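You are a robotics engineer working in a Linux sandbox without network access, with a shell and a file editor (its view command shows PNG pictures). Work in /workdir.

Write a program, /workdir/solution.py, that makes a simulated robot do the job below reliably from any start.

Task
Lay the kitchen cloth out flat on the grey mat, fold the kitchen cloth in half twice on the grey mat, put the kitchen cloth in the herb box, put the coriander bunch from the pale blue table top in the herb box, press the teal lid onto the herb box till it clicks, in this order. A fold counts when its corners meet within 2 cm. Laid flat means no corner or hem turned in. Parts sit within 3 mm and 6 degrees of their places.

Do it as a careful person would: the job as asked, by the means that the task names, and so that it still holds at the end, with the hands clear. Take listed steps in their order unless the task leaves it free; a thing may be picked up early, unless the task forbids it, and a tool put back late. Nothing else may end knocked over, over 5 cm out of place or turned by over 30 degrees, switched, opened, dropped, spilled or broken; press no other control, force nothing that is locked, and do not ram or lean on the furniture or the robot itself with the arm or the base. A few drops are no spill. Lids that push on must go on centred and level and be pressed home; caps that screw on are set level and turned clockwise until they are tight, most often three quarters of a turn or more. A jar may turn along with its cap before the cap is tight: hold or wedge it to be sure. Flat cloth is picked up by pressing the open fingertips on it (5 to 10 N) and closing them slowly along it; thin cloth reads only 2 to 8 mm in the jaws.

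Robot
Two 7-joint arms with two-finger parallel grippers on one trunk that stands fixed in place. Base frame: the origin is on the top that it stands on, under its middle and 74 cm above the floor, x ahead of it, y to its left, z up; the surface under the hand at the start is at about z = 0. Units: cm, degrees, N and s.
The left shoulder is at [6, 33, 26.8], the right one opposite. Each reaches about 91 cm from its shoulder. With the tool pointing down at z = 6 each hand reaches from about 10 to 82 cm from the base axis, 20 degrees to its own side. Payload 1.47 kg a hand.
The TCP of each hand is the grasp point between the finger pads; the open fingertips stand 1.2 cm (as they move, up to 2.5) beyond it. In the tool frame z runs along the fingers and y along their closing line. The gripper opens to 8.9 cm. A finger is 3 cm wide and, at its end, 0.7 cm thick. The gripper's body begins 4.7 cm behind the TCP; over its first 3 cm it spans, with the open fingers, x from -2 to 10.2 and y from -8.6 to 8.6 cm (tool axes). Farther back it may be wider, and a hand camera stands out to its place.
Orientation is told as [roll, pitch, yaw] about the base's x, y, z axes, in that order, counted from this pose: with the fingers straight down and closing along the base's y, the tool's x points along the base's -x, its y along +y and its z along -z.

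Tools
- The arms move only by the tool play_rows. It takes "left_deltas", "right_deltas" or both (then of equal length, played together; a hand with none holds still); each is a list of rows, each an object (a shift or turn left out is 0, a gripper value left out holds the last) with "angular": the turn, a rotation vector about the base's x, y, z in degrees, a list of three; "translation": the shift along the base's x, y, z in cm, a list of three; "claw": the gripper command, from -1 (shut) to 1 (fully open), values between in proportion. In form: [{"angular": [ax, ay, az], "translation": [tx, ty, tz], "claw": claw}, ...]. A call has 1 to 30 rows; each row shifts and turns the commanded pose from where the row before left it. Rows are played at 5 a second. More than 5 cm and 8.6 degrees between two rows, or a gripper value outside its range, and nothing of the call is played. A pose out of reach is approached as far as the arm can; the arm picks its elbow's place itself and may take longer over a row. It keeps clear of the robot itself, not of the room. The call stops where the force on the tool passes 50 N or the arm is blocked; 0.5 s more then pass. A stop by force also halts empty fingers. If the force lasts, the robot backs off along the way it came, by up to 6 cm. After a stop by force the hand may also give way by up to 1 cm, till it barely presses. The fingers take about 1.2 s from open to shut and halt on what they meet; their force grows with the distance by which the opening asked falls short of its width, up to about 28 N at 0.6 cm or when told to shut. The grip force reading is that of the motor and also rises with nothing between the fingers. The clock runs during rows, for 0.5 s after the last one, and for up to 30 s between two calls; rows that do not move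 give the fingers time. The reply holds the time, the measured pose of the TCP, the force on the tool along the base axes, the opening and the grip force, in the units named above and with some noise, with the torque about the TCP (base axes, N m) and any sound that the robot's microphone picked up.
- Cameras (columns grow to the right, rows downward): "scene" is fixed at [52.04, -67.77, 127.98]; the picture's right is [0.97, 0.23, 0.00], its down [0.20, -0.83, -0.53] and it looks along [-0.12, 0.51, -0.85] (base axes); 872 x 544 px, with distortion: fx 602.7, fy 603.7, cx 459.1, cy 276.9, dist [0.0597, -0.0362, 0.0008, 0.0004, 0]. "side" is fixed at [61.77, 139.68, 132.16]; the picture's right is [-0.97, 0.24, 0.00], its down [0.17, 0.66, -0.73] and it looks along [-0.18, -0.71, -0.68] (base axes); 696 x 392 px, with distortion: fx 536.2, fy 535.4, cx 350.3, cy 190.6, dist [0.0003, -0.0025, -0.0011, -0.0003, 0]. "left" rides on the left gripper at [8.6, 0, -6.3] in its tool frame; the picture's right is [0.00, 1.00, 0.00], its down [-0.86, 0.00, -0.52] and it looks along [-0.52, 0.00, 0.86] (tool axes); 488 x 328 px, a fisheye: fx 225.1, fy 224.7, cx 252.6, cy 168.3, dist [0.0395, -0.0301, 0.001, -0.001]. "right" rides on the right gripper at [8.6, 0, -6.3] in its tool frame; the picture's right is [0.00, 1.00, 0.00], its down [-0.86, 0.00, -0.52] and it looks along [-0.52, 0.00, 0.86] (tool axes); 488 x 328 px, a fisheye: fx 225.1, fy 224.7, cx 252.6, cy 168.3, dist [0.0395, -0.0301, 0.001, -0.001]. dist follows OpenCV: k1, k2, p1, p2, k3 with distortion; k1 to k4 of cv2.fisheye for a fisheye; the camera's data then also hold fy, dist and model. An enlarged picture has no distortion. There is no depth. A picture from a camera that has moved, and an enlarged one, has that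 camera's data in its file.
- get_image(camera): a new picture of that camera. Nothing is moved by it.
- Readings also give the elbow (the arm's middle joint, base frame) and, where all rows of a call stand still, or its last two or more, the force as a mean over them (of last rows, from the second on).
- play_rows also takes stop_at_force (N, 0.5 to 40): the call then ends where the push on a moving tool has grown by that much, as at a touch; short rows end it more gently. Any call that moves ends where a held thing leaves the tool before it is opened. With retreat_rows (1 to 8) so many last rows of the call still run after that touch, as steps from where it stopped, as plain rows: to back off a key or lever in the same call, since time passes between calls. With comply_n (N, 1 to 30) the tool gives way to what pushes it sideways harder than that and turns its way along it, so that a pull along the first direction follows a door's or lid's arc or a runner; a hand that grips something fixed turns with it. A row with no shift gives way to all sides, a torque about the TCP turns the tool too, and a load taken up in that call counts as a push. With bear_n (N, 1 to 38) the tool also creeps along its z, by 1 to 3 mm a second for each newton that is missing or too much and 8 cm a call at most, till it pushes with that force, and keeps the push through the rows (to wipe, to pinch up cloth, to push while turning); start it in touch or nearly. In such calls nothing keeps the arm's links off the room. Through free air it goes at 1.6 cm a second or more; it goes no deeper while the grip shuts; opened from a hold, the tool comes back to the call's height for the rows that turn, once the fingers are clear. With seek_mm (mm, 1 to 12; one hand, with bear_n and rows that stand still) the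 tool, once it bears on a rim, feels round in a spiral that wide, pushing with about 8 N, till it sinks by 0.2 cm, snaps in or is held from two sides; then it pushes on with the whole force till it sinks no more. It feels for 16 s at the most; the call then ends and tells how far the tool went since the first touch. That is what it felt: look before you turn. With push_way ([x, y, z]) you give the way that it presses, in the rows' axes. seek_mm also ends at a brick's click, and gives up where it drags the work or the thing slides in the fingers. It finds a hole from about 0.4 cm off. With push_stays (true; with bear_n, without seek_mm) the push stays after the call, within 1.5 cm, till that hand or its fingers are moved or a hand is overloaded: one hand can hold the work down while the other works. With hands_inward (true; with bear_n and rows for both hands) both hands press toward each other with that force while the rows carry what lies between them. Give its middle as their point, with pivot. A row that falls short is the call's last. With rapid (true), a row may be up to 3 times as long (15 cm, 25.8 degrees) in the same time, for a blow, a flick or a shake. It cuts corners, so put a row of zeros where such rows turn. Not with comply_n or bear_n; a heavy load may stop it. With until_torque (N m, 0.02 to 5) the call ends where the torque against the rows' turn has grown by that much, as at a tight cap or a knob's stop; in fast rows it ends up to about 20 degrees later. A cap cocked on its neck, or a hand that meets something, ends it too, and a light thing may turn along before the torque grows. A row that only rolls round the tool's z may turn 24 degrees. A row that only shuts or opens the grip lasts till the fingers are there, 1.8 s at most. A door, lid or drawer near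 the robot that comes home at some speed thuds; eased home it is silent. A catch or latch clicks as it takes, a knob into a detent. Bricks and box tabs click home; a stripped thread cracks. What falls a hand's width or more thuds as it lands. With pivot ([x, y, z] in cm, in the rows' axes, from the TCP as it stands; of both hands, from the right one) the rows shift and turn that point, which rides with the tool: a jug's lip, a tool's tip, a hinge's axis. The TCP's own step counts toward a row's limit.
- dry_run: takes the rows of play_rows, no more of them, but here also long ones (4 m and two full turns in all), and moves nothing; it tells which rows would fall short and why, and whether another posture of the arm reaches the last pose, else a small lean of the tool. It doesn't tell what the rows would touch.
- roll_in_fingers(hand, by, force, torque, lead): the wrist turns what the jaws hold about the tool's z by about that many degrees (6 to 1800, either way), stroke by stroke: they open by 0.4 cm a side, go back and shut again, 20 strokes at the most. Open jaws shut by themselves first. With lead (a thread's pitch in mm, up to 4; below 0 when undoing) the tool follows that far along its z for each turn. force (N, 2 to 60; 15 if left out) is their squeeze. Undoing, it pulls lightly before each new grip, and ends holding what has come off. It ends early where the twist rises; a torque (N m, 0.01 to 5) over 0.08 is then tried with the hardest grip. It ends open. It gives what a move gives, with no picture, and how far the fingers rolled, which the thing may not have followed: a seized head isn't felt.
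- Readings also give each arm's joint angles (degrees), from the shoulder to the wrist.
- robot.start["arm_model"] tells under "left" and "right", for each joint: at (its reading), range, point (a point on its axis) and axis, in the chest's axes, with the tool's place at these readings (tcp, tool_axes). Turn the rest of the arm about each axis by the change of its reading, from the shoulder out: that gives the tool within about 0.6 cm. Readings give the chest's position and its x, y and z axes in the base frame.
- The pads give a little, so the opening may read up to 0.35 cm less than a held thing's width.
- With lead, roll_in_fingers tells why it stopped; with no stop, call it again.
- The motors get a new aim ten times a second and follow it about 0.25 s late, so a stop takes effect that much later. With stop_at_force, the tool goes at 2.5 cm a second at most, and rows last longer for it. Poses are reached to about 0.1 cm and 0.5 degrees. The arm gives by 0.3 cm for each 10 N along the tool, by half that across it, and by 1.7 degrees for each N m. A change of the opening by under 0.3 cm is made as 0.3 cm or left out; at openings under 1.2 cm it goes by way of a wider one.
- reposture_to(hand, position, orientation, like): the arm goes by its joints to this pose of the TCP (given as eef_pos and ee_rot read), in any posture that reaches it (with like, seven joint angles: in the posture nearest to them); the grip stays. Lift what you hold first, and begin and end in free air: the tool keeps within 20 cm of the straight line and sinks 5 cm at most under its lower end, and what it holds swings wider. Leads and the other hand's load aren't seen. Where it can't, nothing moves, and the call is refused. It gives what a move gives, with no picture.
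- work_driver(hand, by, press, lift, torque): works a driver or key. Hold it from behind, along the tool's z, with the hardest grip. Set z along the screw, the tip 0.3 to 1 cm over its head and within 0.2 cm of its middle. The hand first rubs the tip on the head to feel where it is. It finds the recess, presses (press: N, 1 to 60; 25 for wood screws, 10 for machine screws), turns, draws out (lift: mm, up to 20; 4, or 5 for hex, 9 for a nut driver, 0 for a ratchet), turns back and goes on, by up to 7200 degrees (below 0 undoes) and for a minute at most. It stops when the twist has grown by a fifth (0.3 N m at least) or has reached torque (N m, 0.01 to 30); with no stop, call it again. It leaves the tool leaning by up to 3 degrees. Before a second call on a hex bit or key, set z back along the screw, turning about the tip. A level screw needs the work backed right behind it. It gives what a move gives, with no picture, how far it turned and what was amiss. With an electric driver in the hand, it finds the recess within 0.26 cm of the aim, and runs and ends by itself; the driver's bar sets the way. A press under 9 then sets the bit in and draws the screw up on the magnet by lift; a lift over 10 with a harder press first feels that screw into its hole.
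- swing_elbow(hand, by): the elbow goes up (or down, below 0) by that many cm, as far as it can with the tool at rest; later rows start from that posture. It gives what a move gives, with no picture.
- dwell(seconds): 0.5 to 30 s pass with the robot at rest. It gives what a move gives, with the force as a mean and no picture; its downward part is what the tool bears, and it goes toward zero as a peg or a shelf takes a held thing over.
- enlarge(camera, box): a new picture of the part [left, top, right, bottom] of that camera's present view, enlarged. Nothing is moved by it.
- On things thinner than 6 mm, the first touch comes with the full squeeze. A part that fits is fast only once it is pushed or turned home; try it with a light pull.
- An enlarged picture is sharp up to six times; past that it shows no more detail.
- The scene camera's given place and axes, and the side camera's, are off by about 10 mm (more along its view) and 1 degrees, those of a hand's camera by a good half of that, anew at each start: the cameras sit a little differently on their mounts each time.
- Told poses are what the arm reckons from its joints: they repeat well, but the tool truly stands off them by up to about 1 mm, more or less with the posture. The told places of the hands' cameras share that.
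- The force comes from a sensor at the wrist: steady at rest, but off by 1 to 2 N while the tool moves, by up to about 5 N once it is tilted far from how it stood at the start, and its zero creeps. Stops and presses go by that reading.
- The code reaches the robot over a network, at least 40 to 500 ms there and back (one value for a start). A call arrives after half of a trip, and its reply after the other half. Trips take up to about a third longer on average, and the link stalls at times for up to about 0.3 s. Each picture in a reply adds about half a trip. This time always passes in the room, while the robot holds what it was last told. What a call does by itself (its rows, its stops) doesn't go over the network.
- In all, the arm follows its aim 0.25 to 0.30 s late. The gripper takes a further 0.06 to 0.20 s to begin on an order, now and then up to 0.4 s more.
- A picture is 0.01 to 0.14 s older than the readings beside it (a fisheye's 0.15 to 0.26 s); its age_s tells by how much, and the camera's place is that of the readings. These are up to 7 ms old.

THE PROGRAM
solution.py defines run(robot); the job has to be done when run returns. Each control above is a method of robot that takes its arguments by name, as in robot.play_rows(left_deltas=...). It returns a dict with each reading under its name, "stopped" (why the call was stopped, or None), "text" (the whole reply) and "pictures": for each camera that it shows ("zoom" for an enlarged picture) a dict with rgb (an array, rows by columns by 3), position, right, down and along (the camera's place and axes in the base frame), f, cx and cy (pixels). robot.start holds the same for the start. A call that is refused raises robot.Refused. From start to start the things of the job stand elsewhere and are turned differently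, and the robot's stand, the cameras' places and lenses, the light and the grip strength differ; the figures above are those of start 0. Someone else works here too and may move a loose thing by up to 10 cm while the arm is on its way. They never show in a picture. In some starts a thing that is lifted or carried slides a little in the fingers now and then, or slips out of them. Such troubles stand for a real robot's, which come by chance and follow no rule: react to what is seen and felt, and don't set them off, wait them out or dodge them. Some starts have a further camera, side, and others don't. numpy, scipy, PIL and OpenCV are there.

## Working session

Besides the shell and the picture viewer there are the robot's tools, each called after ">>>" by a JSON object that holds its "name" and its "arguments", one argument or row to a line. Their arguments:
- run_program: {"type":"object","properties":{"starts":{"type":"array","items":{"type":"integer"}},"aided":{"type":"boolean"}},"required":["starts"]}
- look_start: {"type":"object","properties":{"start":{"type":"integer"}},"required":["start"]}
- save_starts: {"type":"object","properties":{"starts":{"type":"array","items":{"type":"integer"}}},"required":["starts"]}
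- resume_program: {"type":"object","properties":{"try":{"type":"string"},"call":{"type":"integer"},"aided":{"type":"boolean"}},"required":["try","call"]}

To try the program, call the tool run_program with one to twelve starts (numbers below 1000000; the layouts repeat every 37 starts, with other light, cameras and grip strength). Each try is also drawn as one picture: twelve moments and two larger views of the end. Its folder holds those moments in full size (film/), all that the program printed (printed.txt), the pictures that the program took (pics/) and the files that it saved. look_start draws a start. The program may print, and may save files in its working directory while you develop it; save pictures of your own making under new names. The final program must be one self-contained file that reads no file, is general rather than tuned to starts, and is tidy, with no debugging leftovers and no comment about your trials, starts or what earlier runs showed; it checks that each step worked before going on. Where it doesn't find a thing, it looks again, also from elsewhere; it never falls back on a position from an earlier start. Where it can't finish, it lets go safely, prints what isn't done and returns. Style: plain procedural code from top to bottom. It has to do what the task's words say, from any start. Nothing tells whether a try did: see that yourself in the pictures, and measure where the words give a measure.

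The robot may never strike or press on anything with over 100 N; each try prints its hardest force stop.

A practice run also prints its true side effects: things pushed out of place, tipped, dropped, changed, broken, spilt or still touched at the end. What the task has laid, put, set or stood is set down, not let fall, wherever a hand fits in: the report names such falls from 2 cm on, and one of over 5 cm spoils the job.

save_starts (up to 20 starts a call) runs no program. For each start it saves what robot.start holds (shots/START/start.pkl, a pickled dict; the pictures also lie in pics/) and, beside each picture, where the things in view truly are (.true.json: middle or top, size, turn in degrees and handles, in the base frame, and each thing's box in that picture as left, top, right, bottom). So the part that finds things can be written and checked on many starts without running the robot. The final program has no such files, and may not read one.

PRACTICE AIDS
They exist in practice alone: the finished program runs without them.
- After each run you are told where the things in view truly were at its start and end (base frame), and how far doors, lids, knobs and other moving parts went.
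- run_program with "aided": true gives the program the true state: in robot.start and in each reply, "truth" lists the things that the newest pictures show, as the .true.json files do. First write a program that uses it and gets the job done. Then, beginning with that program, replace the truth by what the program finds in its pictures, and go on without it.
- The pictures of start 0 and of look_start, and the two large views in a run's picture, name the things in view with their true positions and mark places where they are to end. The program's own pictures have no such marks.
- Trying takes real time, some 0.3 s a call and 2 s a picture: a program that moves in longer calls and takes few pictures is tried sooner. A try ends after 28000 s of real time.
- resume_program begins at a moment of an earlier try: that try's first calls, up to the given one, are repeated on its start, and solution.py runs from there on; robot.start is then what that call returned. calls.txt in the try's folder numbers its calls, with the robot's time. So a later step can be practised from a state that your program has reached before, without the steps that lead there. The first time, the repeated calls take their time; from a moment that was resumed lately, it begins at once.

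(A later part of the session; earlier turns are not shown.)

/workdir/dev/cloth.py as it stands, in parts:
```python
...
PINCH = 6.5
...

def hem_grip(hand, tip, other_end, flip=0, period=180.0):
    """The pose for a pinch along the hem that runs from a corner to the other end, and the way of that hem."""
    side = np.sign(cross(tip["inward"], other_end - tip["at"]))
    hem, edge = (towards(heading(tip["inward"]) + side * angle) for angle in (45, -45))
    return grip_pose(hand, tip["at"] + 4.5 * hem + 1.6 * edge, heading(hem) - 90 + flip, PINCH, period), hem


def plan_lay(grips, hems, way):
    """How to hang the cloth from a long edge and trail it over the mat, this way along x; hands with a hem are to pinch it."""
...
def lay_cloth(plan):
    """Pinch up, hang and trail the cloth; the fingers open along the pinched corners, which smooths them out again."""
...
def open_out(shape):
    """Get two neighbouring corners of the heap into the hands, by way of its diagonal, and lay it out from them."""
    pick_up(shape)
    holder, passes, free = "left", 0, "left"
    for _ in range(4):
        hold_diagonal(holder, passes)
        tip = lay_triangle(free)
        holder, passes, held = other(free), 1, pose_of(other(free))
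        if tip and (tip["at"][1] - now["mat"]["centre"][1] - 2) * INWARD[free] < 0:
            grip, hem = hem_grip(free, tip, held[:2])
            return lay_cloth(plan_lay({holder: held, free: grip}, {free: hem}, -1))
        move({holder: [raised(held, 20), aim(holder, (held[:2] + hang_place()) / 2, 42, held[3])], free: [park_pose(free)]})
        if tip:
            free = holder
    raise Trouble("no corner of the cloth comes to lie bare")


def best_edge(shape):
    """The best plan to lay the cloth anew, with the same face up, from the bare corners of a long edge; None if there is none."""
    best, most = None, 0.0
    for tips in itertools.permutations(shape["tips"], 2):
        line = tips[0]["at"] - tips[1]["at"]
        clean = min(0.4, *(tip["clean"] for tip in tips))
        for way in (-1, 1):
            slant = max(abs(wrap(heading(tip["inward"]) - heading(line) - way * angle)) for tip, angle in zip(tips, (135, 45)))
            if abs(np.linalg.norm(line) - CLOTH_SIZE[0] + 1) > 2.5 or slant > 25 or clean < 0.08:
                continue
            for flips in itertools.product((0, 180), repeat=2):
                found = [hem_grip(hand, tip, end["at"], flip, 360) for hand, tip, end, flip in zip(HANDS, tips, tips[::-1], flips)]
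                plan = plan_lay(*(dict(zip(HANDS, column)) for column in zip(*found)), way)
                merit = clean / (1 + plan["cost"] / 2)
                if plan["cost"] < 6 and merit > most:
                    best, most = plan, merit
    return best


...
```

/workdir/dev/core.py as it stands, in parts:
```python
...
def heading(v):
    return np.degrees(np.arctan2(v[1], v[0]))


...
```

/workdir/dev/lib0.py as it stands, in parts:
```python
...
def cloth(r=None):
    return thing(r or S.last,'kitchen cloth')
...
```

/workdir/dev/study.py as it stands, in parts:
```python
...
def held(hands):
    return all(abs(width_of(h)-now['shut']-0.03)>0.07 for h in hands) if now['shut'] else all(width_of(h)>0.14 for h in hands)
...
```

```bash
cd /workdir; cat dev/folds.py; cat dev/drive.py; cat dev/dbg.py
```

```text
from cloth import *


def fold_lengthwise(box):
    """Pinch up the cloth at both ends of its middle line and trail the two hanging halves down, one on the other."""
    turn, gap = wrap(box["angle"] - 90, 180), box["size"][0] - 3.2
    pinch({hand: grip_pose(hand, box["centre"] - INWARD[hand] * gap / 2 * towards(90 + turn), FACING[hand] + turn, 4.4, 360)
           for hand in HANDS}, 4.4)
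    start, gap = now["mat"]["centre"] - [10, 0], gap - 0.5
    move(through([pair_poses(0.7 * box["centre"] + 0.3 * start, gap, 0.7 * turn, 11, FACING),
                  pair_poses(start, gap, 0, 17, FACING)]), speed=14)
    rest(1)
    need_hold(HANDS)
    steps = [pair_poses(start + [run, 0], gap, 0, z, FACING, (-lean, 0)) for run, z, lean in ((6, 13.5, 0), (13, 7, 16))]
    landings = {hand: grip_pose(hand, start + [16.6, -INWARD[hand] * gap / 2], FACING[hand], 1.5, 360, (-35, 0)) for hand in HANDS}
    move(through(steps + [landings]), speed=14)
    let_go(HANDS, 1.5)
from dbg import *
import cloth,folds,traceback,sys
from folds import *
S={'n':0,'shape':None,'line':[],'T':None}
def note(*a): t=' '.join(str(x) for x in a); S['line'].append(t); log('NOTE',t)
def tr(): return truth('kitchen cloth') if now['robot'].truth else None
def oc(): return np.array(tr()['own_corners'])
def save(extra=()):
    sh=S['shape']; T=S['T']
    im=draw(sh,extra,'%d.%d %s'%(start_no(),S['n'],T['lies_open'] if T else ''),T['own_corners'] if T else None)
    cv2.imwrite('shape%02d.png'%S['n'],cv2.resize(im,(520,520)))
def seen(r,*a,**k):
    S['n']+=1; S['shape']=r; S['T']=T=tr(); save(); b=r['box']
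    log('SEEN',S['n'],'area %.0f'%r['area'],r1(b['size']),'gaps',r1(b['gaps']),'bulge %.1f'%b['bulge'],r1(b['centre']),'%.1f sh%.1f'%(b['angle'],b['shear']),T and (T['lies_open'],T['top_z'],T['own_corners']))
    note('[%s]'%(T['lies_open'] if T else '%.0f'%(r['area']/8.05)))
def tipped(r,pictures,shifts,origin,axes):
    if r is None: note('notip')
    elif tr():
        c=oc()-[shifts[-1],0,0]; d=np.linalg.norm(c-r[0],axis=1); i=d.argmin()
        note('t%d e%.0f'%(i,d[i])); log(r1(r[0]),r1(r[1]),c.tolist())
def taken(r,taker,d,h): note('%s%.0f/%.2f'%(taker[0],r,width_of(taker)))
def install():
    hook(cloth,'put_cloth_down',None,lambda:note('TROUBLE(%s)'%str(sys.exc_info()[1])[:60])); hook(cloth,'pull_corners',None,lambda b,f,p:note('pull%d %.1f sh%.1f g%.1f'%(f,p,b['shear'],b['gaps'].max())))
    hook(cloth,'lay_cloth',None,lambda p:note('lay%s%+d c%.1f'%(''.join(h[0] for h in p['grips']),np.sign(p['end'][0]-p['start'][0]),p['cost'])))
    hook(core,'survey',lambda r:pickle.dump({'err':now['camera_error'],'mat':now['mat']},open('/workdir/dev/cal/%d.pkl'%start_no(),'wb')))
    hook(cloth,'see_cloth',seen); hook(cloth,'lowest_tip',tipped); hook(cloth,'take_lowest',taken,lambda t,d,h:tag('hang'+t[0]))
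    hook(cloth,'stretch',lambda r,*a:note('gap%.1f'%r)); hook(cloth,'pinch',lambda r,g,*a:note('p',*[width_of(h) for h in g]))
    hook(cloth,'lay_triangle',lambda r,g:note('apex'+g[0],'none' if r is None else 'u%.2f y%.0f'%(r['upper'],r['at'][1]-now['mat']['centre'][1]-2)),lambda g:tag('tri'))
def finish():
    print(' '.join(S['line']),'t',now['reading']['time_s'],'calls',now['robot'].n)
def variant():
    import fcntl
    with open('/tmp/variant.txt','a+') as f:
        fcntl.flock(f,fcntl.LOCK_EX); f.seek(0); n=len(f.read()); f.write('x')
    return n
def resume(robot):
    robot=begin(robot); install(); rest(.5)
    import json
    t=pickle.load(open('/workdir/dev/mats.pkl','rb'))[start_no()%37]
    now['mat']={'centre':np.array(t),'angle':90,'size':np.array([39,35.])}
    f='/workdir/dev/cal/%d.pkl'%start_no()
    if os.path.exists(f): c=pickle.load(open(f,'rb')); now['mat']=c['mat']; now['camera_error']=c['err']
    return now['mat']['centre']

def diag(): c=oc()[:,:2]; return r1([np.linalg.norm(c[0]-c[2]),np.linalg.norm(c[1]-c[3])])
def peek(t,centre=None,half=22,cam='scene',z=10):
    tag(t); R=now['robot']; c=now['mat']['centre'] if centre is None else centre
    if cam not in S: S[cam]=R.start.get('pictures',{}).get(cam) or R.r.get_image(camera=cam)['pictures'][cam]
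    p=S[cam]; u=project(p,[c[0],c[1],z]); d=half*p['f']/np.linalg.norm(p['position']-np.r_[c[:2],z]); h,w=p['rgb'].shape[:2]
    R.enlarge(camera=cam,box=[int(max(u[0]-d,0)),int(max(u[1]-d,0)),int(min(u[0]+d,w)),int(min(u[1]+d,h))])
def spr():
    c=oc(); return 'spread %.1f %.1f'%(max(np.linalg.norm(a-b) for a in c for b in c),max(np.linalg.norm((a-b)[:2]) for a in c for b in c))
def pairs():
    c=oc(); return [r1(c[i]-c[j]) for i,j in min((((0,1),(3,2)),((0,3),(1,2))),key=lambda q:sum(np.linalg.norm(c[i]-c[j]) for i,j in q))]
import time,pickle,os,numpy as np,cv2,core
from core import *
LOG={}
def log(*a):
    with open('log.txt','a') as f: print(*a,file=f)
def r1(v): return np.round(np.array(v,float),1).tolist()
class Cap(BaseException): pass
class Proxy:
    def __init__(s,robot):
        s.r=robot; s.start=robot.start; s.Refused=robot.Refused; s.n=0; s.last=robot.start; s.truth=robot.start.get('truth'); s.pics=[]; s.tag=''; s.t0=time.time()
    def __getattr__(s,name):
        def f(**k):
            if s.n>=LOG.get('cap',1e9): raise Cap()
            t=time.time(); r=getattr(s.r,name)(**k); s.n+=1
            if r.get('truth'): s.truth=r['truth']
            msg=f'{s.n} {name} w{time.time()-s.t0:.0f}'
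            if 'time_s' in r:
                s.last=r; msg+=f" t{r['time_s']} "+' '.join(f'{a}={b}' for a,b in k.items() if not a.endswith('deltas') and a not in('position','orientation','like'))
                for h in HANDS:
                    if h+'_deltas' in k or k.get('hand')==h:
                        msg+=f"\n     {h[0]} n{len(k.get(h+'_deltas',[]))} {r1(r[h+'_eef_pos'])} {np.round(r[h+'_ee_rot']).astype(int).tolist()} F{r1(r[h+'_wrist_force'])} w{r[h+'_width']} q{np.round(r[h+'_joint angles']).astype(int).tolist()} e{r[h+'_elbow'][2]}"
                extra=[l for l in r['text'].split('\n') if not l.startswith(('time_s','left_','right_','chest','left joints','right joints'))]
                if r['stopped']: msg+='\n     STOP '+r['stopped'][:150]
                if extra: msg+='\n     '+' | '.join(extra)[:300]
                c=truth('kitchen cloth',r.get('truth') or [])
                if c: msg+=f"\n     cloth {c['own_corners']} {c['lies_open']} top{c['top_z']}"
            for cam,p in r.get('pictures',{}).items():
                q=dict(p); q['rgb']=cv2.imencode('.png',p['rgb'])[1]
                s.pics.append(dict(n=s.n,tag=s.tag,camera=k.get('camera'),pic=q,truth=r.get('truth'),err=dict(now['camera_error']),reading={a:b for a,b in s.last.items() if a not in('pictures','text','truth')}))
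                pickle.dump(s.pics,open('pics.pkl','wb')); msg+=' '+k.get('camera','')+' '+s.tag
            log(msg); return r
        return f
def truth(name,lst=None,key='centre'):
    for t in (now['robot'].truth if lst is None else lst):
        if t['name']==name and key in t: return t
def begin(robot):
    now["lenses"]={h:(robot.start.get("pictures",{}).get(h) or robot.get_image(camera=h)["pictures"][h]) for h in HANDS}; now["camera_error"]={h:np.zeros(6) for h in HANDS}
    p=Proxy(robot); now.update(robot=p,reading=robot.start,model=robot.start.get('arm_model') or pickle.load(open('/workdir/shots/0/start.pkl','rb'))['arm_model']); return p
def start_no(): return int(os.getcwd().split('start')[-1].split('_')[0])
def tag(t): now['robot'].tag=t; log('==',t)
def load(d):
    L=pickle.load(open(d+'/pics.pkl','rb'))
    for e in L: e['pic']['rgb']=cv2.imdecode(e['pic']['rgb'],1)
    return L
def draw(shape,extra=(),name=None,corners=None,scale=1.0):
    v=shape['view']; im=np.ascontiguousarray(np.clip(v['rgb'],0,255).astype(np.uint8)[:,:,::-1]); im[~v['seen']]//=2
    k=scale*0.1/v['step']*0+scale*v['step']/0.1; im=cv2.resize(im,None,fx=k,fy=k); o=v['xy'][0,0]
    def px(p): q=((np.array(p[:2])-o)/v['step']+.5)*k; return int(q[1]),int(q[0])
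    cv2.polylines(im,[np.array([px(p) for p in shape['outline'][::3]])],True,(0,255,0),1)
    for t in shape['tips']:
        cv2.line(im,px(t['at']),px(t['at']+1.5*t['inward']),(0,0,0),2)
        cv2.putText(im,'%d/%d'%(t['clean']*100,t['angle']),px(t["at"]-2*t["inward"]-[-.5,3]),0,.62,(255,255,255),2,cv2.LINE_AA)
    for p in extra: cv2.drawMarker(im,px(p),(255,0,255),cv2.MARKER_CROSS,24,3)
    for p in corners if corners is not None else []: cv2.circle(im,px(p),7,(255,0,0),3)
    cv2.putText(im,'%s A%d %.1fx%.1f'%(name,shape['area'],*shape['size']),(3,24),0,0.8,(0,255,255),2,cv2.LINE_AA)
    return im
def sheet(ims,cols,out='/tmp/m.png',H=None):
    if H: ims=[cv2.resize(im,(int(im.shape[1]*H/im.shape[0]),H),interpolation=cv2.INTER_AREA) for im in ims]
    rows=[np.hstack(ims[i:i+cols]) for i in range(0,len(ims),cols)]
    W=max(r.shape[1] for r in rows)
    cv2.imwrite(out,np.vstack([np.pad(r,((0,0),(0,W-r.shape[1]),(0,0))) for r in rows]))

def hook(mod,name,after=None,before=None):
    f=getattr(mod,name)
    def g(*a,**k):
        if before: before(*a,**k)
        r=f(*a,**k)
        if after: after(r,*a,**k)
        return r
    import sys
    for m in list(sys.modules.values()):
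        if getattr(m,'__file__',None) and '/workdir/' in m.__file__ and getattr(m,name,None) is f: setattr(m,name,g)
```

```bash
cd /workdir; python - <<'E'
import re
s=open('dev/cloth.py').read()
s=s.replace('''            grip, hem = hem_grip(free, tip, held[:2])
            return lay_cloth(plan_lay({holder: held, free: grip}, {free: hem}, -1))
''','''            plans = [plan_lay({holder: held, free: grip}, {free: hem}, -1)
                     for grip, hem in (hem_grip(free, tip, held[:2], flip) for flip in (0, 180))]
            if min(plan["cost"] for plan in plans) < 8:
                return lay_cloth(min(plans, key=lambda plan: plan["cost"]))
''')
s=s.replace('def hem_grip(hand, tip, other_end, flip=0, period=180.0):','def hem_grip(hand, tip, other_end, flip):')
s=s.replace('heading(hem) - 90 + flip, PINCH, period), hem','heading(hem) - 90 + flip, PINCH, 360), hem')
s=s.replace('hem_grip(hand, tip, end["at"], flip, 360)','hem_grip(hand, tip, end["at"], flip)')
open('dev/cloth.py','w').write(s)
E
cat dev/feas.py; grep -n "hem_grip" dev/cloth.py
```

```text
import sys; sys.path.insert(0,'/workdir/dev')
from drive import *
st=pickle.load(open('/workdir/shots/0/start.pkl','rb')); now.update(model=st['arm_model'],reading=st)
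for my in(-2,8,18,28,38):
    m=np.array([36.4,my]); now['mat']={'centre':m,'angle':90,'size':np.array([39,35.])}
    out=[]
    for ang in (90,0):
        F=frame_of(ang); tips=[dict(at=m+np.array([a*16.1,b*12.5])@F,inward=unit(-np.array([a,b])@F),clean=.4) for a,b in((1,1),(-1,1),(1,-1),(-1,-1))]
        for pr in(tips[:2],tips[2:]):
            p=best_edge({'tips':pr}); out.append(p and ('%.1f'%p['cost'],np.sign(p['end'][0]-p['start'][0]),list(p['yaws'].values()),round(p['gap'],1)))
    for free in HANDS:
        k=other(free); held=pair_poses(m+[13,2],38.5,0,5,FACING)[k]; tip=dict(at=m+[-6,2-5*INWARD[free]],inward=towards(7*INWARD[free]))
        g,hem=hem_grip(free,tip,held[:2]); p=plan_lay({k:held,free:g},{free:hem},-1); out.append((free,'%.1f'%p['cost'],r1(g),list(p['yaws'].values()),round(p['gap'],1),r1(p['end']-m)))
    print(my,out)
411:def hem_grip(hand, tip, other_end, flip):
461:                     for grip, hem in (hem_grip(free, tip, held[:2], flip) for flip in (0, 180))]
481:                found = [hem_grip(hand, tip, end["at"], flip) for hand, tip, end, flip in zip(HANDS, tips, tips[::-1], flips)]
```

>>> {"name": "run_program", "arguments": {
  "starts": [0,1,2,3,4,5,6,15,16,19,22,28],
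  "aided": true
}}

```text
start 0: the program ran to its end; ended at 168 s after 72 calls; force stops 0; side effects: none; picture: runs/096_start0/film.png
truly, at the start (base frame, cm): kitchen cloth middle [22.4, 43.4, 2.2], its own corners [[18.7, 34.4, 0.1], [26.0, 35.6, 0.1], [20.3, 49.4, 0.1], [11.0, 45.9, 0.1]], 24% lying open; grey mat top [36.4, 8.0, 0.3], turned -90.0 degrees; herb box top [46.2, -27.1, 0.4], turned -82.0 degrees; coriander bunch middle [10.9, -16.0, 1.7], turned -116.0 degrees; herb box middle [46.2, -27.1, 3.5], turned -82.0 degrees; herb box lid middle [55.4, 43.7, 1.8], turned 127.0 degrees; rack post middle [40.4, -45.0, 10.1], turned -90.0 degrees; rack post middle [34.4, -45.0, 10.1], turned -90.0 degrees; rack post middle [28.4, -45.0, 10.1], turned -90.0 degrees
truly, at the end (base frame, cm): kitchen cloth middle [31.1, 11.6, 0.8], its own corners [[26.6, -8.3, 1.5], [21.2, 15.7, 1.9], [44.5, 26.3, 0.4], [23.2, 22.2, 1.1]], 53% lying open; grey mat top [36.4, 8.0, 0.3], turned -90.0 degrees; herb box top [46.2, -27.1, 0.4], turned -82.0 degrees; coriander bunch middle [10.9, -16.0, 1.7], turned -116.0 degrees; herb box middle [46.2, -27.1, 3.5], turned -82.0 degrees; herb box lid middle [55.4, 43.7, 1.8], turned 127.0 degrees; rack post middle [34.4, -45.0, 10.1], turned -90.0 degrees; rack post middle [40.4, -45.0, 10.1], turned -90.0 degrees; rack post middle [28.4, -45.0, 10.1], turned -90.0 degrees; rack post middle [22.4, -45.0, 10.1], turned -90.0 degrees; post holder middle [31.4, -45.0, 1.8], turned -90.0 degrees; yellow basket middle [33.4, -59.5, 3.1], turned 0.0 degrees
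[0.24] p 0.65 t0 e0 r30/0.21 t2 e1 l35/0.21 apexl u0.97 y4 layl-1 c0.2 p 0.44 gap20.5 [0.53] sh38.8 [15.2, 0.3, 0.3, 0.6] @72 noedge t 167.9 calls 72

start 1: the program ran to its end; ended at 165 s after 73 calls; force stops 0; side effects: none; picture: runs/096_start1/film.png
truly, at the start (base frame, cm): kitchen cloth middle [21.1, 43.7, 1.9], its own corners [[19.0, 33.5, 0.1], [29.5, 37.1, 1.5], [22.2, 51.3, 1.1], [11.4, 42.3, 0.1]], 25% lying open; grey mat top [36.4, 8.0, 0.3], turned -90.0 degrees; herb box top [51.4, -23.4, 0.4], turned -171.0 degrees; coriander bunch middle [26.7, -31.9, 1.7], turned 135.0 degrees; herb box middle [51.4, -23.4, 3.5], turned -171.0 degrees; herb box lid middle [54.1, 41.0, 1.8], turned 87.0 degrees
truly, at the end (base frame, cm): kitchen cloth middle [35.1, 8.3, 0.9], its own corners [[23.0, -6.7, 0.4], [45.1, -6.6, 0.4], [45.8, 25.1, 0.4], [25.3, 13.0, 0.5]], 75% lying open; grey mat top [36.4, 8.0, 0.3], turned -90.0 degrees; herb box top [51.4, -23.4, 0.4], turned -171.0 degrees; coriander bunch middle [26.7, -31.9, 1.7], turned 135.0 degrees; herb box middle [51.4, -23.4, 3.5], turned -171.0 degrees; herb box lid middle [54.1, 41.0, 1.8], turned 87.0 degrees; rack post middle [34.4, -45.0, 10.1], turned -90.0 degrees; rack post middle [40.4, -45.0, 10.1], turned -90.0 degrees; rack post middle [28.4, -45.0, 10.1], turned -90.0 degrees; rack post middle [22.4, -45.0, 10.1], turned -90.0 degrees; post holder middle [31.4, -45.0, 1.8], turned -90.0 degrees; yellow basket middle [33.4, -59.5, 3.1], turned 0.0 degrees
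[0.25] p 0.51 t0 e1 r31/0.20 t2 e1 l35/0.20 apexl u0.98 y2 layl-1 c0.2 p 0.27 gap21.3 [0.75] sh-0.8 [4.6, 0.9, 0.4, 0.9] @73 noedge t 164.4 calls 73

start 2: the program ran to its end; ended at 158 s after 73 calls; force stops 0; side effects: hb cloth is still touched; picture: runs/096_start2/film.png
truly, at the start (base frame, cm): kitchen cloth middle [22.8, 50.1, 2.0], its own corners [[19.9, 41.9, 0.1], [29.1, 44.3, 0.1], [22.7, 57.7, 2.6], [11.8, 46.4, 0.1]], 27% lying open; grey mat top [36.4, 18.0, 0.3], turned -90.0 degrees; herb box top [40.3, -17.1, 0.4], turned -103.0 degrees; coriander bunch middle [16.9, -13.6, 1.7], turned 44.0 degrees; herb box middle [40.3, -17.1, 3.5], turned -103.0 degrees; herb box lid middle [54.2, 47.3, 1.8], turned 146.0 degrees
truly, at the end (base frame, cm): kitchen cloth middle [46.8, 20.1, 1.1], its own corners [[49.6, -0.3, 1.6], [34.1, 13.5, 1.1], [48.6, 39.8, 0.4], [37.7, 26.4, 1.0]], 51% lying open; grey mat top [36.4, 18.0, 0.3], turned -90.0 degrees; herb box top [40.3, -17.1, 0.4], turned -103.0 degrees; coriander bunch middle [16.9, -13.6, 1.7], turned 44.0 degrees; herb box middle [40.3, -17.1, 3.5], turned -103.0 degrees; herb box lid middle [54.2, 47.3, 1.8], turned 146.0 degrees; rack post middle [40.4, -35.0, 10.1], turned -90.0 degrees; rack post middle [34.4, -35.0, 10.1], turned -90.0 degrees; post holder middle [31.4, -35.0, 1.8], turned -90.0 degrees; rack post middle [28.4, -35.0, 10.1], turned -90.0 degrees
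[0.27] p 0.4 t0 e1 r28/0.24 t2 e6 l33/0.00 t2 e0 l36/0.16 apexl u0.86 y-7 EXC ValueError('setting an array element with a sequence. The requested array has an inhomogen t 157.7 calls 73

start 3: the program ran to its end; ended at 149 s after 58 calls; force stops 0; side effects: hb cloth is still touched; picture: runs/096_start3/film.png
truly, at the start (base frame, cm): kitchen cloth middle [32.7, 44.7, 2.1], its own corners [[30.0, 35.9, 0.7], [38.6, 39.2, 0.1], [35.3, 54.7, 0.4], [21.9, 41.5, 0.1]], 27% lying open; grey mat top [36.4, 8.0, 0.3], turned -90.0 degrees; herb box top [46.5, -26.5, 0.4], turned -89.0 degrees; coriander bunch middle [18.8, -23.2, 1.7], turned 83.0 degrees; herb box middle [46.5, -26.5, 3.5], turned -89.0 degrees; herb box lid middle [56.0, 41.4, 1.8], turned -89.0 degrees
truly, at the end (base frame, cm): kitchen cloth middle [47.5, 9.6, 0.9], its own corners [[49.3, -11.1, 4.2], [33.0, 5.2, 1.5], [51.3, 29.2, 0.1], [39.3, 15.2, 0.9]], 56% lying open; grey mat top [36.4, 8.0, 0.3], turned -90.0 degrees; herb box top [46.5, -26.5, 0.4], turned -89.0 degrees; coriander bunch middle [18.8, -23.2, 1.7], turned 83.0 degrees; herb box middle [46.5, -26.5, 3.5], turned -89.0 degrees; herb box lid middle [56.0, 41.4, 1.8], turned -89.0 degrees; rack post middle [40.4, -45.0, 10.1], turned -90.0 degrees; rack post middle [34.4, -45.0, 10.1], turned -90.0 degrees; post holder middle [31.4, -45.0, 1.8], turned -90.0 degrees; rack post middle [28.4, -45.0, 10.1], turned -90.0 degrees
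[0.27] p 0.23 t0 e1 r38/0.20 t2 e1 l36/0.23 apexl u0.98 y-5 EXC ValueError('setting an array element with a sequence. The requested array has an inhomogen t 147.9 calls 58

start 4: the program ran to its end; ended at 132 s after 58 calls; force stops 0; side effects: hb cloth is still touched; picture: runs/096_start4/film.png
truly, at the start (base frame, cm): kitchen cloth middle [23.2, 41.8, 1.7], its own corners [[16.8, 34.8, 0.1], [25.2, 31.7, 0.1], [29.5, 47.7, 0.1], [17.4, 52.8, 0.2]], 32% lying open; grey mat top [36.4, 8.0, 0.3], turned -90.0 degrees; herb box top [47.1, -27.7, 0.4], turned 24.0 degrees; coriander bunch middle [10.6, -13.5, 1.7], turned -72.0 degrees; herb box middle [47.1, -27.7, 3.5], turned 24.0 degrees; herb box lid middle [54.4, 41.9, 1.8], turned -167.0 degrees
truly, at the end (base frame, cm): kitchen cloth middle [46.4, 9.6, 0.8], its own corners [[49.2, -11.5, 3.3], [33.0, 6.7, 1.0], [53.5, 30.2, 0.5], [35.4, 13.0, 0.5]], 54% lying open; grey mat top [36.4, 8.0, 0.3], turned -90.0 degrees; herb box top [47.1, -27.7, 0.4], turned 24.0 degrees; coriander bunch middle [10.6, -13.5, 1.7], turned -72.0 degrees; herb box middle [47.1, -27.7, 3.5], turned 24.0 degrees; herb box lid middle [54.4, 41.9, 1.8], turned -167.0 degrees; rack post middle [40.4, -45.0, 10.1], turned -90.0 degrees; rack post middle [34.4, -45.0, 10.1], turned -90.0 degrees; post holder middle [31.4, -45.0, 1.8], turned -90.0 degrees; rack post middle [28.4, -45.0, 10.1], turned -90.0 degrees
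[0.32] p 0.84 t0 e1 r34/0.20 t2 e1 l35/0.28 apexl u0.97 y-3 EXC ValueError('setting an array element with a sequence. The requested array has an inhomogen t 131.4 calls 58

start 5: the program ran to its end; ended at 174 s after 73 calls; force stops 0; side effects: hb cloth is still touched; picture: runs/096_start5/film.png
truly, at the start (base frame, cm): kitchen cloth middle [21.6, 44.0, 1.8], its own corners [[18.4, 34.1, 0.3], [28.0, 36.6, 0.1], [23.1, 52.3, 0.2], [15.6, 43.4, 0.3]], 26% lying open; grey mat top [36.4, 8.0, 0.3], turned -90.0 degrees; herb box top [50.5, -28.6, 0.4], turned -165.0 degrees; coriander bunch middle [24.8, -31.5, 1.7], turned -65.0 degrees; herb box middle [50.5, -28.6, 3.5], turned -165.0 degrees; herb box lid middle [60.4, 42.6, 1.8], turned 97.0 degrees; rack post middle [40.4, -45.0, 10.1], turned -90.0 degrees; rack post middle [34.4, -45.0, 10.1], turned -90.0 degrees; rack post middle [28.4, -45.0, 10.1], turned -90.0 degrees
truly, at the end (base frame, cm): kitchen cloth middle [48.1, 8.7, 0.9], its own corners [[49.4, -13.3, 2.9], [51.0, 9.9, 0.4], [53.0, 28.7, 1.1], [35.1, 14.8, 0.7]], 46% lying open; grey mat top [36.4, 8.0, 0.3], turned -90.0 degrees; herb box top [50.5, -28.6, 0.4], turned -165.0 degrees; coriander bunch middle [24.8, -31.5, 1.7], turned -65.0 degrees; herb box middle [50.5, -28.6, 3.5], turned -165.0 degrees; herb box lid middle [60.4, 42.6, 1.8], turned 97.0 degrees; rack post middle [40.4, -45.0, 10.1], turned -90.0 degrees; rack post middle [34.4, -45.0, 10.1], turned -90.0 degrees; post holder middle [31.4, -45.0, 1.8], turned -90.0 degrees; rack post middle [28.4, -45.0, 10.1], turned -90.0 degrees; rack post middle [22.4, -45.0, 10.1], turned -90.0 degrees
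[0.26] p 0.3 t0 e1 r28/0.18 t2 e7 l35/0.00 t2 e3 l41/0.07 apexl none EXC ValueError('setting an array element with a sequence. The requested array has an inhomogen t 173.5 calls 73

start 6: the program ran to its end; ended at 272 s after 133 calls; force stops 0; side effects: hb cloth is still touched; picture: runs/096_start6/film.png
truly, at the start (base frame, cm): kitchen cloth middle [22.2, 53.1, 2.0], its own corners [[15.8, 45.2, 0.4], [24.5, 43.8, 0.1], [25.4, 60.9, 0.1], [12.0, 54.1, 0.1]], 25% lying open; grey mat top [36.4, 18.0, 0.3], turned -90.0 degrees; herb box top [50.8, -15.8, 0.4], turned 44.0 degrees; coriander bunch middle [16.1, -19.7, 1.7], turned 36.0 degrees; herb box middle [50.8, -15.8, 3.5], turned 44.0 degrees; herb box lid middle [52.7, 57.0, 1.8], turned 134.0 degrees; rack post middle [40.4, -35.0, 10.1], turned -90.0 degrees; rack post middle [34.4, -35.0, 10.1], turned -90.0 degrees
truly, at the end (base frame, cm): kitchen cloth middle [31.1, 21.5, 42.8], its own corners [[31.3, 19.6, 53.8], [26.1, 16.1, 42.6], [27.4, 24.7, 25.2], [29.7, 15.7, 31.7]], 13% lying open; grey mat top [36.4, 18.0, 0.3], turned -90.0 degrees; herb box top [50.8, -15.8, 0.4], turned 44.0 degrees; coriander bunch middle [16.1, -19.7, 1.7], turned 36.0 degrees; herb box middle [50.8, -15.8, 3.5], turned 44.0 degrees; herb box lid middle [52.7, 57.0, 1.8], turned 134.0 degrees
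[0.25] p 0.36 t1 e5 r22/0.00 t0 e1 r28/0.15 t2 e5 l30/0.00 t2 e4 l30/0.27 t0 e0 r32/0.15 t2 e4 l29/0.20 t0 e0 r30/0.27 EXC Trouble('the cloth does not come to hang from one corner') t 272.5 calls 133

start 15: the program ran to its end; ended at 37 s after 16 calls; force stops 0; side effects: none; picture: runs/096_start15/film.png
truly, at the start (base frame, cm): kitchen cloth middle [26.5, 73.0, 2.0], its own corners [[24.8, 63.5, 0.1], [32.1, 67.5, 0.1], [25.7, 79.1, 2.8], [14.5, 72.5, 0.1]], 27% lying open; grey mat top [36.4, 38.0, 0.3], turned -90.0 degrees; herb box top [47.8, 2.5, 0.4], turned 92.0 degrees; coriander bunch middle [18.7, 14.0, 1.7], turned 65.0 degrees; herb box middle [47.8, 2.5, 3.5], turned 92.0 degrees; herb box lid middle [56.7, 67.4, 1.8], turned 150.0 degrees; rack post middle [40.4, -15.0, 10.1], turned -90.0 degrees; rack post middle [34.4, -15.0, 10.1], turned -90.0 degrees; rack post middle [28.4, -15.0, 10.1], turned -90.0 degrees; rack post middle [22.4, -15.0, 10.1], turned -90.0 degrees; post holder middle [31.4, -15.0, 1.8], turned -90.0 degrees; yellow basket middle [33.4, -29.5, 3.1], turned 0.0 degrees
truly, at the end (base frame, cm): kitchen cloth middle [26.5, 73.0, 2.0], its own corners [[24.8, 63.5, 0.1], [32.1, 67.5, 0.1], [25.7, 79.1, 2.8], [14.5, 72.5, 0.1]], 27% lying open; grey mat top [36.4, 38.0, 0.3], turned -90.0 degrees; herb box top [47.8, 2.5, 0.4], turned 92.0 degrees; coriander bunch middle [18.7, 14.0, 1.7], turned 65.0 degrees; herb box middle [47.8, 2.5, 3.5], turned 92.0 degrees; herb box lid middle [56.7, 67.4, 1.8], turned 150.0 degrees; rack post middle [40.4, -15.0, 10.1], turned -90.0 degrees; rack post middle [34.4, -15.0, 10.1], turned -90.0 degrees
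EXC Trouble("the arms are in each other's way") t 37.1 calls 16

start 16: the program ran to its end; ended at 196 s after 82 calls; force stops 0; side effects: hb cloth is still touched; picture: runs/096_start16/film.png
truly, at the start (base frame, cm): kitchen cloth middle [23.9, 46.5, 2.0], its own corners [[23.9, 36.9, 0.3], [31.3, 41.9, 0.1], [23.3, 55.9, 0.1], [15.0, 42.9, 0.1]], 25% lying open; grey mat top [31.4, 13.0, 0.3], turned -90.0 degrees; herb box top [39.2, -21.9, 0.4], turned -77.0 degrees; coriander bunch middle [13.1, -15.1, 1.7], turned 88.0 degrees; herb box middle [39.2, -21.9, 3.5], turned -77.0 degrees; herb box lid middle [53.2, 44.6, 1.8], turned 29.0 degrees; rack post middle [35.4, -40.0, 10.1], turned -90.0 degrees; rack post middle [29.4, -40.0, 10.1], turned -90.0 degrees
truly, at the end (base frame, cm): kitchen cloth middle [42.9, 4.3, 24.4], its own corners [[45.8, -9.6, 27.4], [45.8, 7.2, 10.4], [42.1, 11.6, 41.8], [46.1, 8.2, 17.9]], 15% lying open; grey mat top [31.4, 13.0, 0.3], turned -90.0 degrees; herb box top [39.2, -21.9, 0.4], turned -77.0 degrees; coriander bunch middle [13.1, -15.1, 1.7], turned 88.0 degrees; herb box middle [39.2, -21.9, 3.5], turned -77.0 degrees; herb box lid middle [53.2, 44.6, 1.8], turned 29.0 degrees; rack post middle [35.4, -40.0, 10.1], turned -90.0 degrees; rack post middle [29.4, -40.0, 10.1], turned -90.0 degrees; rack post middle [23.4, -40.0, 10.1], turned -90.0 degrees
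[0.25] p 0.76 t0 e2 r25/0.20 t2 e4 l31/0.20 notip notip notip EXC Trouble('no tip of the hanging cloth is to be seen') t 195.6 calls 82

start 19: the program ran to its end; ended at 284 s after 129 calls; force stops 0; side effects: hb cloth is still touched; picture: runs/096_start19/film.png
truly, at the start (base frame, cm): kitchen cloth middle [29.2, 33.0, 2.1], its own corners [[23.4, 24.8, 0.1], [32.8, 23.0, 0.1], [30.0, 40.4, 0.1], [19.6, 43.3, 1.2]], 30% lying open; grey mat top [36.4, -2.0, 0.3], turned -90.0 degrees; herb box top [43.3, -36.5, 0.4], turned -83.0 degrees; coriander bunch middle [16.4, -20.6, 1.7], turned 89.0 degrees; herb box middle [43.3, -36.5, 3.5], turned -83.0 degrees; herb box lid middle [54.3, 32.2, 1.8], turned -179.0 degrees; rack post middle [40.4, -55.0, 10.1], turned -90.0 degrees; rack post middle [34.4, -55.0, 10.1], turned -90.0 degrees; rack post middle [28.4, -55.0, 10.1], turned -90.0 degrees; rack post middle [22.4, -55.0, 10.1], turned -90.0 degrees
truly, at the end (base frame, cm): kitchen cloth middle [32.5, 9.7, 38.5], its own corners [[24.3, 12.9, 29.2], [34.0, 6.5, 21.3], [35.4, 6.0, 43.7], [31.8, 5.3, 45.0]], 11% lying open; grey mat top [36.4, -2.0, 0.3], turned -90.0 degrees; herb box top [43.3, -36.5, 0.4], turned -83.0 degrees; coriander bunch middle [16.4, -20.6, 1.7], turned 89.0 degrees; herb box middle [43.3, -36.5, 3.5], turned -83.0 degrees; herb box lid middle [54.3, 32.2, 1.8], turned -179.0 degrees
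[0.3] p 0.93 t3 e4 r26/0.31 t1 e5 l29/0.00 t1 e6 l29/0.00 t1 e5 l29/0.00 t1 e6 l29/0.00 t1 e6 l29/0.00 t1 e6 l29/0.00 EXC Trouble('the cloth does not come to hang from one corner') t 283.7 calls 129

start 22: the program ran to its end; ended at 34 s after 16 calls; force stops 0; side effects: none; picture: runs/096_start22/film.png
truly, at the start (base frame, cm): kitchen cloth middle [30.1, 73.2, 1.9], its own corners [[26.3, 65.3, 1.0], [37.3, 66.5, 0.4], [33.5, 79.4, 0.9], [20.9, 69.6, 0.1]], 26% lying open; grey mat top [36.4, 38.0, 0.3], turned -90.0 degrees; herb box top [43.3, 5.2, 0.4], turned 1.0 degrees; coriander bunch middle [14.3, 5.6, 1.7], turned -146.0 degrees; herb box middle [43.3, 5.2, 3.5], turned 1.0 degrees; herb box lid middle [58.8, 69.9, 1.8], turned -128.0 degrees; rack post middle [40.4, -15.0, 10.1], turned -90.0 degrees; rack post middle [34.4, -15.0, 10.1], turned -90.0 degrees; rack post middle [28.4, -15.0, 10.1], turned -90.0 degrees; post holder middle [31.4, -15.0, 1.8], turned -90.0 degrees; rack post middle [22.4, -15.0, 10.1], turned -90.0 degrees
truly, at the end (base frame, cm): kitchen cloth middle [30.1, 73.2, 1.9], its own corners [[26.3, 65.3, 1.0], [37.3, 66.5, 0.4], [33.5, 79.4, 0.9], [20.9, 69.6, 0.1]], 26% lying open; grey mat top [36.4, 38.0, 0.3], turned -90.0 degrees; herb box top [43.3, 5.2, 0.4], turned 1.0 degrees; coriander bunch middle [14.3, 5.6, 1.7], turned -146.0 degrees; herb box middle [43.3, 5.2, 3.5], turned 1.0 degrees; herb box lid middle [58.8, 69.9, 1.8], turned -128.0 degrees; rack post middle [40.4, -15.0, 10.1], turned -90.0 degrees; rack post middle [34.4, -15.0, 10.1], turned -90.0 degrees
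EXC Trouble("the arms are in each other's way") t 34.2 calls 16

start 28: the program ran to its end; ended at 306 s after 139 calls; force stops 0; side effects: none; picture: runs/096_start28/film.png
truly, at the start (base frame, cm): kitchen cloth middle [28.6, 59.3, 1.9], its own corners [[24.2, 50.6, 1.0], [31.8, 51.8, 0.1], [31.6, 67.6, 0.3], [18.4, 69.5, 1.4]], 25% lying open; grey mat top [36.4, 28.0, 0.3], turned -90.0 degrees; herb box top [46.8, -7.1, 0.4], turned -160.0 degrees; coriander bunch middle [25.7, -8.5, 1.7], turned 117.0 degrees; herb box middle [46.8, -7.1, 3.5], turned -160.0 degrees; herb box lid middle [56.0, 64.6, 1.8], turned 32.0 degrees; rack post middle [40.4, -25.0, 10.1], turned -90.0 degrees; rack post middle [34.4, -25.0, 10.1], turned -90.0 degrees; rack post middle [28.4, -25.0, 10.1], turned -90.0 degrees; rack post middle [22.4, -25.0, 10.1], turned -90.0 degrees
truly, at the end (base frame, cm): kitchen cloth middle [36.6, 27.9, 0.8], its own corners [[49.5, 43.4, 0.4], [26.1, 41.4, 0.4], [29.5, 16.4, 0.4], [48.0, 11.5, 1.2]], 87% lying open; grey mat top [36.4, 28.0, 0.3], turned -90.0 degrees; herb box top [46.8, -7.1, 0.4], turned -160.0 degrees; coriander bunch middle [25.7, -8.5, 1.7], turned 117.0 degrees; herb box middle [46.8, -7.1, 3.5], turned -160.0 degrees; herb box lid middle [56.0, 64.6, 1.8], turned 32.0 degrees; rack post middle [34.4, -25.0, 10.1], turned -90.0 degrees; rack post middle [40.4, -25.0, 10.1], turned -90.0 degrees; rack post middle [28.4, -25.0, 10.1], turned -90.0 degrees; rack post middle [22.4, -25.0, 10.1], turned -90.0 degrees; post holder middle [31.4, -25.0, 1.8], turned -90.0 degrees; yellow basket middle [33.4, -39.5, 3.1], turned 0.0 degrees
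[0.25] p 0.76 t2 e0 r25/0.00 t2 e0 r25/0.24 t0 e2 l39/0.16 apexl u0.97 y3 layl-1 c0.4 p 0.52 gap22.3 [0.89] sh-2.1 [0.4, 0.4, 0.2, 2.1] @92 pull1 0.5 sh-2.1 g2.1 [0.93] sh-3.7 [0.3, 0.1, 0.0, 0.2] pull0 0.5 sh-3.7 g0.3 [0.99] sh-1.6 [0.2, 0.0, 0.0, 0.2] laylr+1 c0.0 p 0.36 1.0 gap18.5 [0.93] sh-2.9 [0.5, 1.8, 0.9, 0.4] laylr+1 c0.0 p 0.44 0.32 gap16.9 [0.87] sh-3.2 [1.4, 4.1, 0.2, 0.6] t 305.0 calls 139
```

```bash
cd /workdir; cat dev/shapes.py dev/show.py dev/ls.py dev/last.py; for s in 15 22; do tail -25 runs/096_start$s/log.txt | cut -c1-220; done; tail -12 runs/096_start2/log.txt | cut -c1-200
```

```text
import sys,glob,cv2,numpy as np
# shapes.py run H [starts] [slice]
pre,H=sys.argv[1],int(sys.argv[2]); st=sys.argv[3].split(',') if len(sys.argv)>3 and sys.argv[3] else None
sl=eval('slice(%s)'%sys.argv[4]) if len(sys.argv)>4 else slice(0,7)
rows=[]
for d in sorted(sum([glob.glob(f'/workdir/runs/{q}_start*') for q in pre.split('+')],[]),key=lambda d:int(d.split('start')[-1])):
    if st and d.split('start')[-1] not in st: continue
    ims=[cv2.resize(cv2.imread(f),(H,H),interpolation=cv2.INTER_AREA) for f in sorted(glob.glob(d+'/shape*.png'))[sl]]
    if ims: rows.append(np.hstack(ims))
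W=max(r.shape[1] for r in rows)
rows=[np.pad(r,((0,0),(0,W-r.shape[1]),(0,0))) for r in rows]
k=max(1,1900//W); rows+=[rows[0]*0]*(-len(rows)%k)
cv2.imwrite('/tmp/m.png',np.vstack([np.hstack(rows[i:i+k]) for i in range(0,len(rows),k)]))
import sys; sys.path.insert(0,'/workdir/dev')
from dbg import *
import glob
# show.py runprefix tags(comma) cols height
pre,tags,cols,H=sys.argv[1],sys.argv[2].split(','),int(sys.argv[3]),int(sys.argv[4])
starts=sys.argv[5].split(',') if len(sys.argv)>5 else None
ims=[]
for d in sorted(sum([glob.glob(f'/workdir/runs/{q}_start*') for q in pre.split('+')],[]),key=lambda d:(int(d.split('start')[-1].split('_')[0]),d)):
    if starts and d.split('start')[-1] not in starts: continue
    if not os.path.exists(d+'/pics.pkl'): continue
    for e in load(d):
        if 'all' in tags or e['tag'] in tags:
            im=np.ascontiguousarray(e['pic']['rgb'][:,:,::-1]); s=H/im.shape[0]
            im=cv2.resize(im,None,fx=s,fy=s,interpolation=cv2.INTER_AREA if s<1 else cv2.INTER_CUBIC)[:H]
            c=truth('kitchen cloth',e['truth'] or [])
            if c:
                for k,p in enumerate(project(e['pic'],c['own_corners'])*s):
                    if np.abs(p).max()<5000: cv2.circle(im,(int(p[0]),int(p[1])),4,(255,0,0),1)
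            cv2.putText(im,f"{d.split('start')[-1]} {e['tag']} {e['n']}",(3,14),0,0.45,(0,255,255),1,cv2.LINE_AA); ims.append(im)
rows=[np.hstack(ims[i:i+cols]) for i in range(0,len(ims),cols)]
W=max(r.shape[1] for r in rows)
cv2.imwrite('/tmp/m.png',np.vstack([np.pad(r,((0,0),(0,W-r.shape[1]),(0,0))) for r in rows]))
import sys,glob,os,cv2,numpy as np
# ls.py N H cols [index]: last shape picture of the last N runs (in run order)
nums=sorted({os.path.basename(d)[:3] for d in glob.glob('/workdir/runs/*')})[-int(sys.argv[1]):]; H,cols=int(sys.argv[2]),int(sys.argv[3])
sl=eval('slice(%s)'%sys.argv[4]) if len(sys.argv)>4 else slice(-1,None)
ims=[cv2.resize(cv2.imread(f),(H,H),interpolation=cv2.INTER_AREA) for n in nums for d in sorted(glob.glob(f'/workdir/runs/{n}_*'),key=lambda d:int(d.split('start')[-1])) for f in sorted(glob.glob(d+'/shape*.png'))[sl]]
ims+=[ims[0]*0]*(-len(ims)%cols)
cv2.imwrite('/tmp/m.png',np.vstack([np.hstack(ims[i:i+cols]) for i in range(0,len(ims),cols)]))
import sys,glob,os,subprocess
# last.py N tags cols H : show the last N run numbers
nums=sorted({os.path.basename(d)[:3] for d in glob.glob('/workdir/runs/*')})[-int(sys.argv[1]):]
os.execv(sys.executable,[sys.executable,'/workdir/dev/show.py','+'.join(nums)]+sys.argv[2:])
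15 play_rows w56 t37.1 
     l n14 [36.1, 74.7, 33.0] [0, 0, -180] F[-0.1, 0.0, 0.0] w8.88 q[-65, 7, 12, 92, -2, 81, -53] e55.31
     r n14 [38.1, 26.8, 23.6] [11, 12, -12] F[0.0, 0.3, 0.2] w8.88 q[27, 51, 57, 63, -28, 75, -94] e43.09
     cloth [[24.8, 63.5, 0.1], [32.1, 67.5, 0.1], [25.7, 79.1, 2.8], [14.5, 72.5, 0.1]] 0.27 top6.7
16 enlarge w58 right 
NOTE EXC Trouble("the arms are in each other's way")
Traceback (most recent call last):
  File "solution.py", line 8, in run
    cloth.open_out(cloth.see_cloth(g)); sh=cloth.see_cloth(m); st(sh); note('@%d'%robot.n)
                   ~~~~~~~~~~~~~~~^^^
  File "/workdir/dev/dbg.py", line 67, in g
    r=f(*a,**k)
  File "/workdir/dev/cloth.py", line 134, in see_cloth
    picture = corrected(look("left", guess, half, z))
                        ~~~~^^^^^^^^^^^^^^^^^^^^^^^^
  File "/workdir/dev/core.py", line 417, in look
    travel({hand: view_pose(hand, centre, height, yaw), other(hand): park_pose(other(hand))})
    ~~~~~~^^^^^^^^^^^^^^^^^^^^^^^^^^^^^^^^^^^^^^^^^^^^^^^^^^^^^^^^^^^^^^^^^^^^^^^^^^^^^^^^^^^
  File "/workdir/dev/core.py", line 160, in travel
    move(paths, widths=None if width is None else dict.fromkeys(goals, width))
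    ~~~~^^^^^^^^^^^^^^^^^^^^^^^^^^^^^^^^^^^^^^^^^^^^^^^^^^^^^^^^^^^^^^^^^^^^^^
  File "/workdir/dev/core.py", line 138, in move
    raise Trouble("the arms are in each other's way")
core.Trouble: the arms are in each other's way

15 play_rows w53 t34.2 
     l n14 [36.0, 73.2, 33.0] [0, 0, -180] F[0.0, 0.1, -0.1] w8.88 q[-65, 4, 13, 95, -1, 80, -52] e55.6
     r n14 [38.8, 26.7, 23.7] [11, 12, -13] F[-0.2, 0.2, -0.3] w8.88 q[27, 51, 56, 62, -28, 75, -94] e43.0
     cloth [[26.3, 65.3, 1.0], [37.3, 66.5, 0.4], [33.5, 79.4, 0.9], [20.9, 69.6, 0.1]] 0.26 top7.5
16 enlarge w55 right 
NOTE EXC Trouble("the arms are in each other's way")
Traceback (most recent call last):
  File "solution.py", line 8, in run
    cloth.open_out(cloth.see_cloth(g)); sh=cloth.see_cloth(m); st(sh); note('@%d'%robot.n)
                   ~~~~~~~~~~~~~~~^^^
  File "/workdir/dev/dbg.py", line 67, in g
    r=f(*a,**k)
  File "/workdir/dev/cloth.py", line 134, in see_cloth
    picture = corrected(look("left", guess, half, z))
                        ~~~~^^^^^^^^^^^^^^^^^^^^^^^^
  File "/workdir/dev/core.py", line 417, in look
    travel({hand: view_pose(hand, centre, height, yaw), other(hand): park_pose(other(hand))})
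    ~~~~~~^^^^^^^^^^^^^^^^^^^^^^^^^^^^^^^^^^^^^^^^^^^^^^^^^^^^^^^^^^^^^^^^^^^^^^^^^^^^^^^^^^^
  File "/workdir/dev/core.py", line 160, in travel
    move(paths, widths=None if width is None else dict.fromkeys(goals, width))
    ~~~~^^^^^^^^^^^^^^^^^^^^^^^^^^^^^^^^^^^^^^^^^^^^^^^^^^^^^^^^^^^^^^^^^^^^^^
  File "/workdir/dev/core.py", line 138, in move
    raise Trouble("the arms are in each other's way")
core.Trouble: the arms are in each other's way

NOTE EXC ValueError('setting an array element with a sequence. The requested array has an inhomogen
Traceback (most recent call last):
  File "solution.py", line 8, in run
    cloth.open_out(cloth.see_cloth(g)); sh=cloth.see_cloth(m); st(sh); note('@%d'%robot.n)
    ~~~~~~~~~~~~~~^^^^^^^^^^^^^^^^^^^^
  File "/workdir/dev/cloth.py", line 464, in open_out
    move({holder: [raised(held, 20), aim(holder, (held[:2] + hang_place()) / 2, 42, held[3])], free: [park_pose(free)]})
    ~~~~^^^^^^^^^^^^^^^^^^^^^^^^^^^^^^^^^^^^^^^^^^^^^^^^^^^^^^^^^^^^^^^^^^^^^^^^^^^^^^^^^^^^^^^^^^^^^^^^^^^^^^^^^^^^^^^^
  File "/workdir/dev/core.py", line 129, in move
    legs = np.array([np.diff(path, axis=0) for path in paths.values()])
ValueError: setting an array element with a sequence. The requested array has an inhomogeneous shape after 1 dimensions. The detected shape was (2,) + inhomogeneous part.
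```

```bash
cd /workdir; python dev/shapes.py 096 300 0,1,28 1,7; cp /tmp/m.png /tmp/m1.png; python dev/show.py 096 tri 4 400
```

```text
(no output)
```

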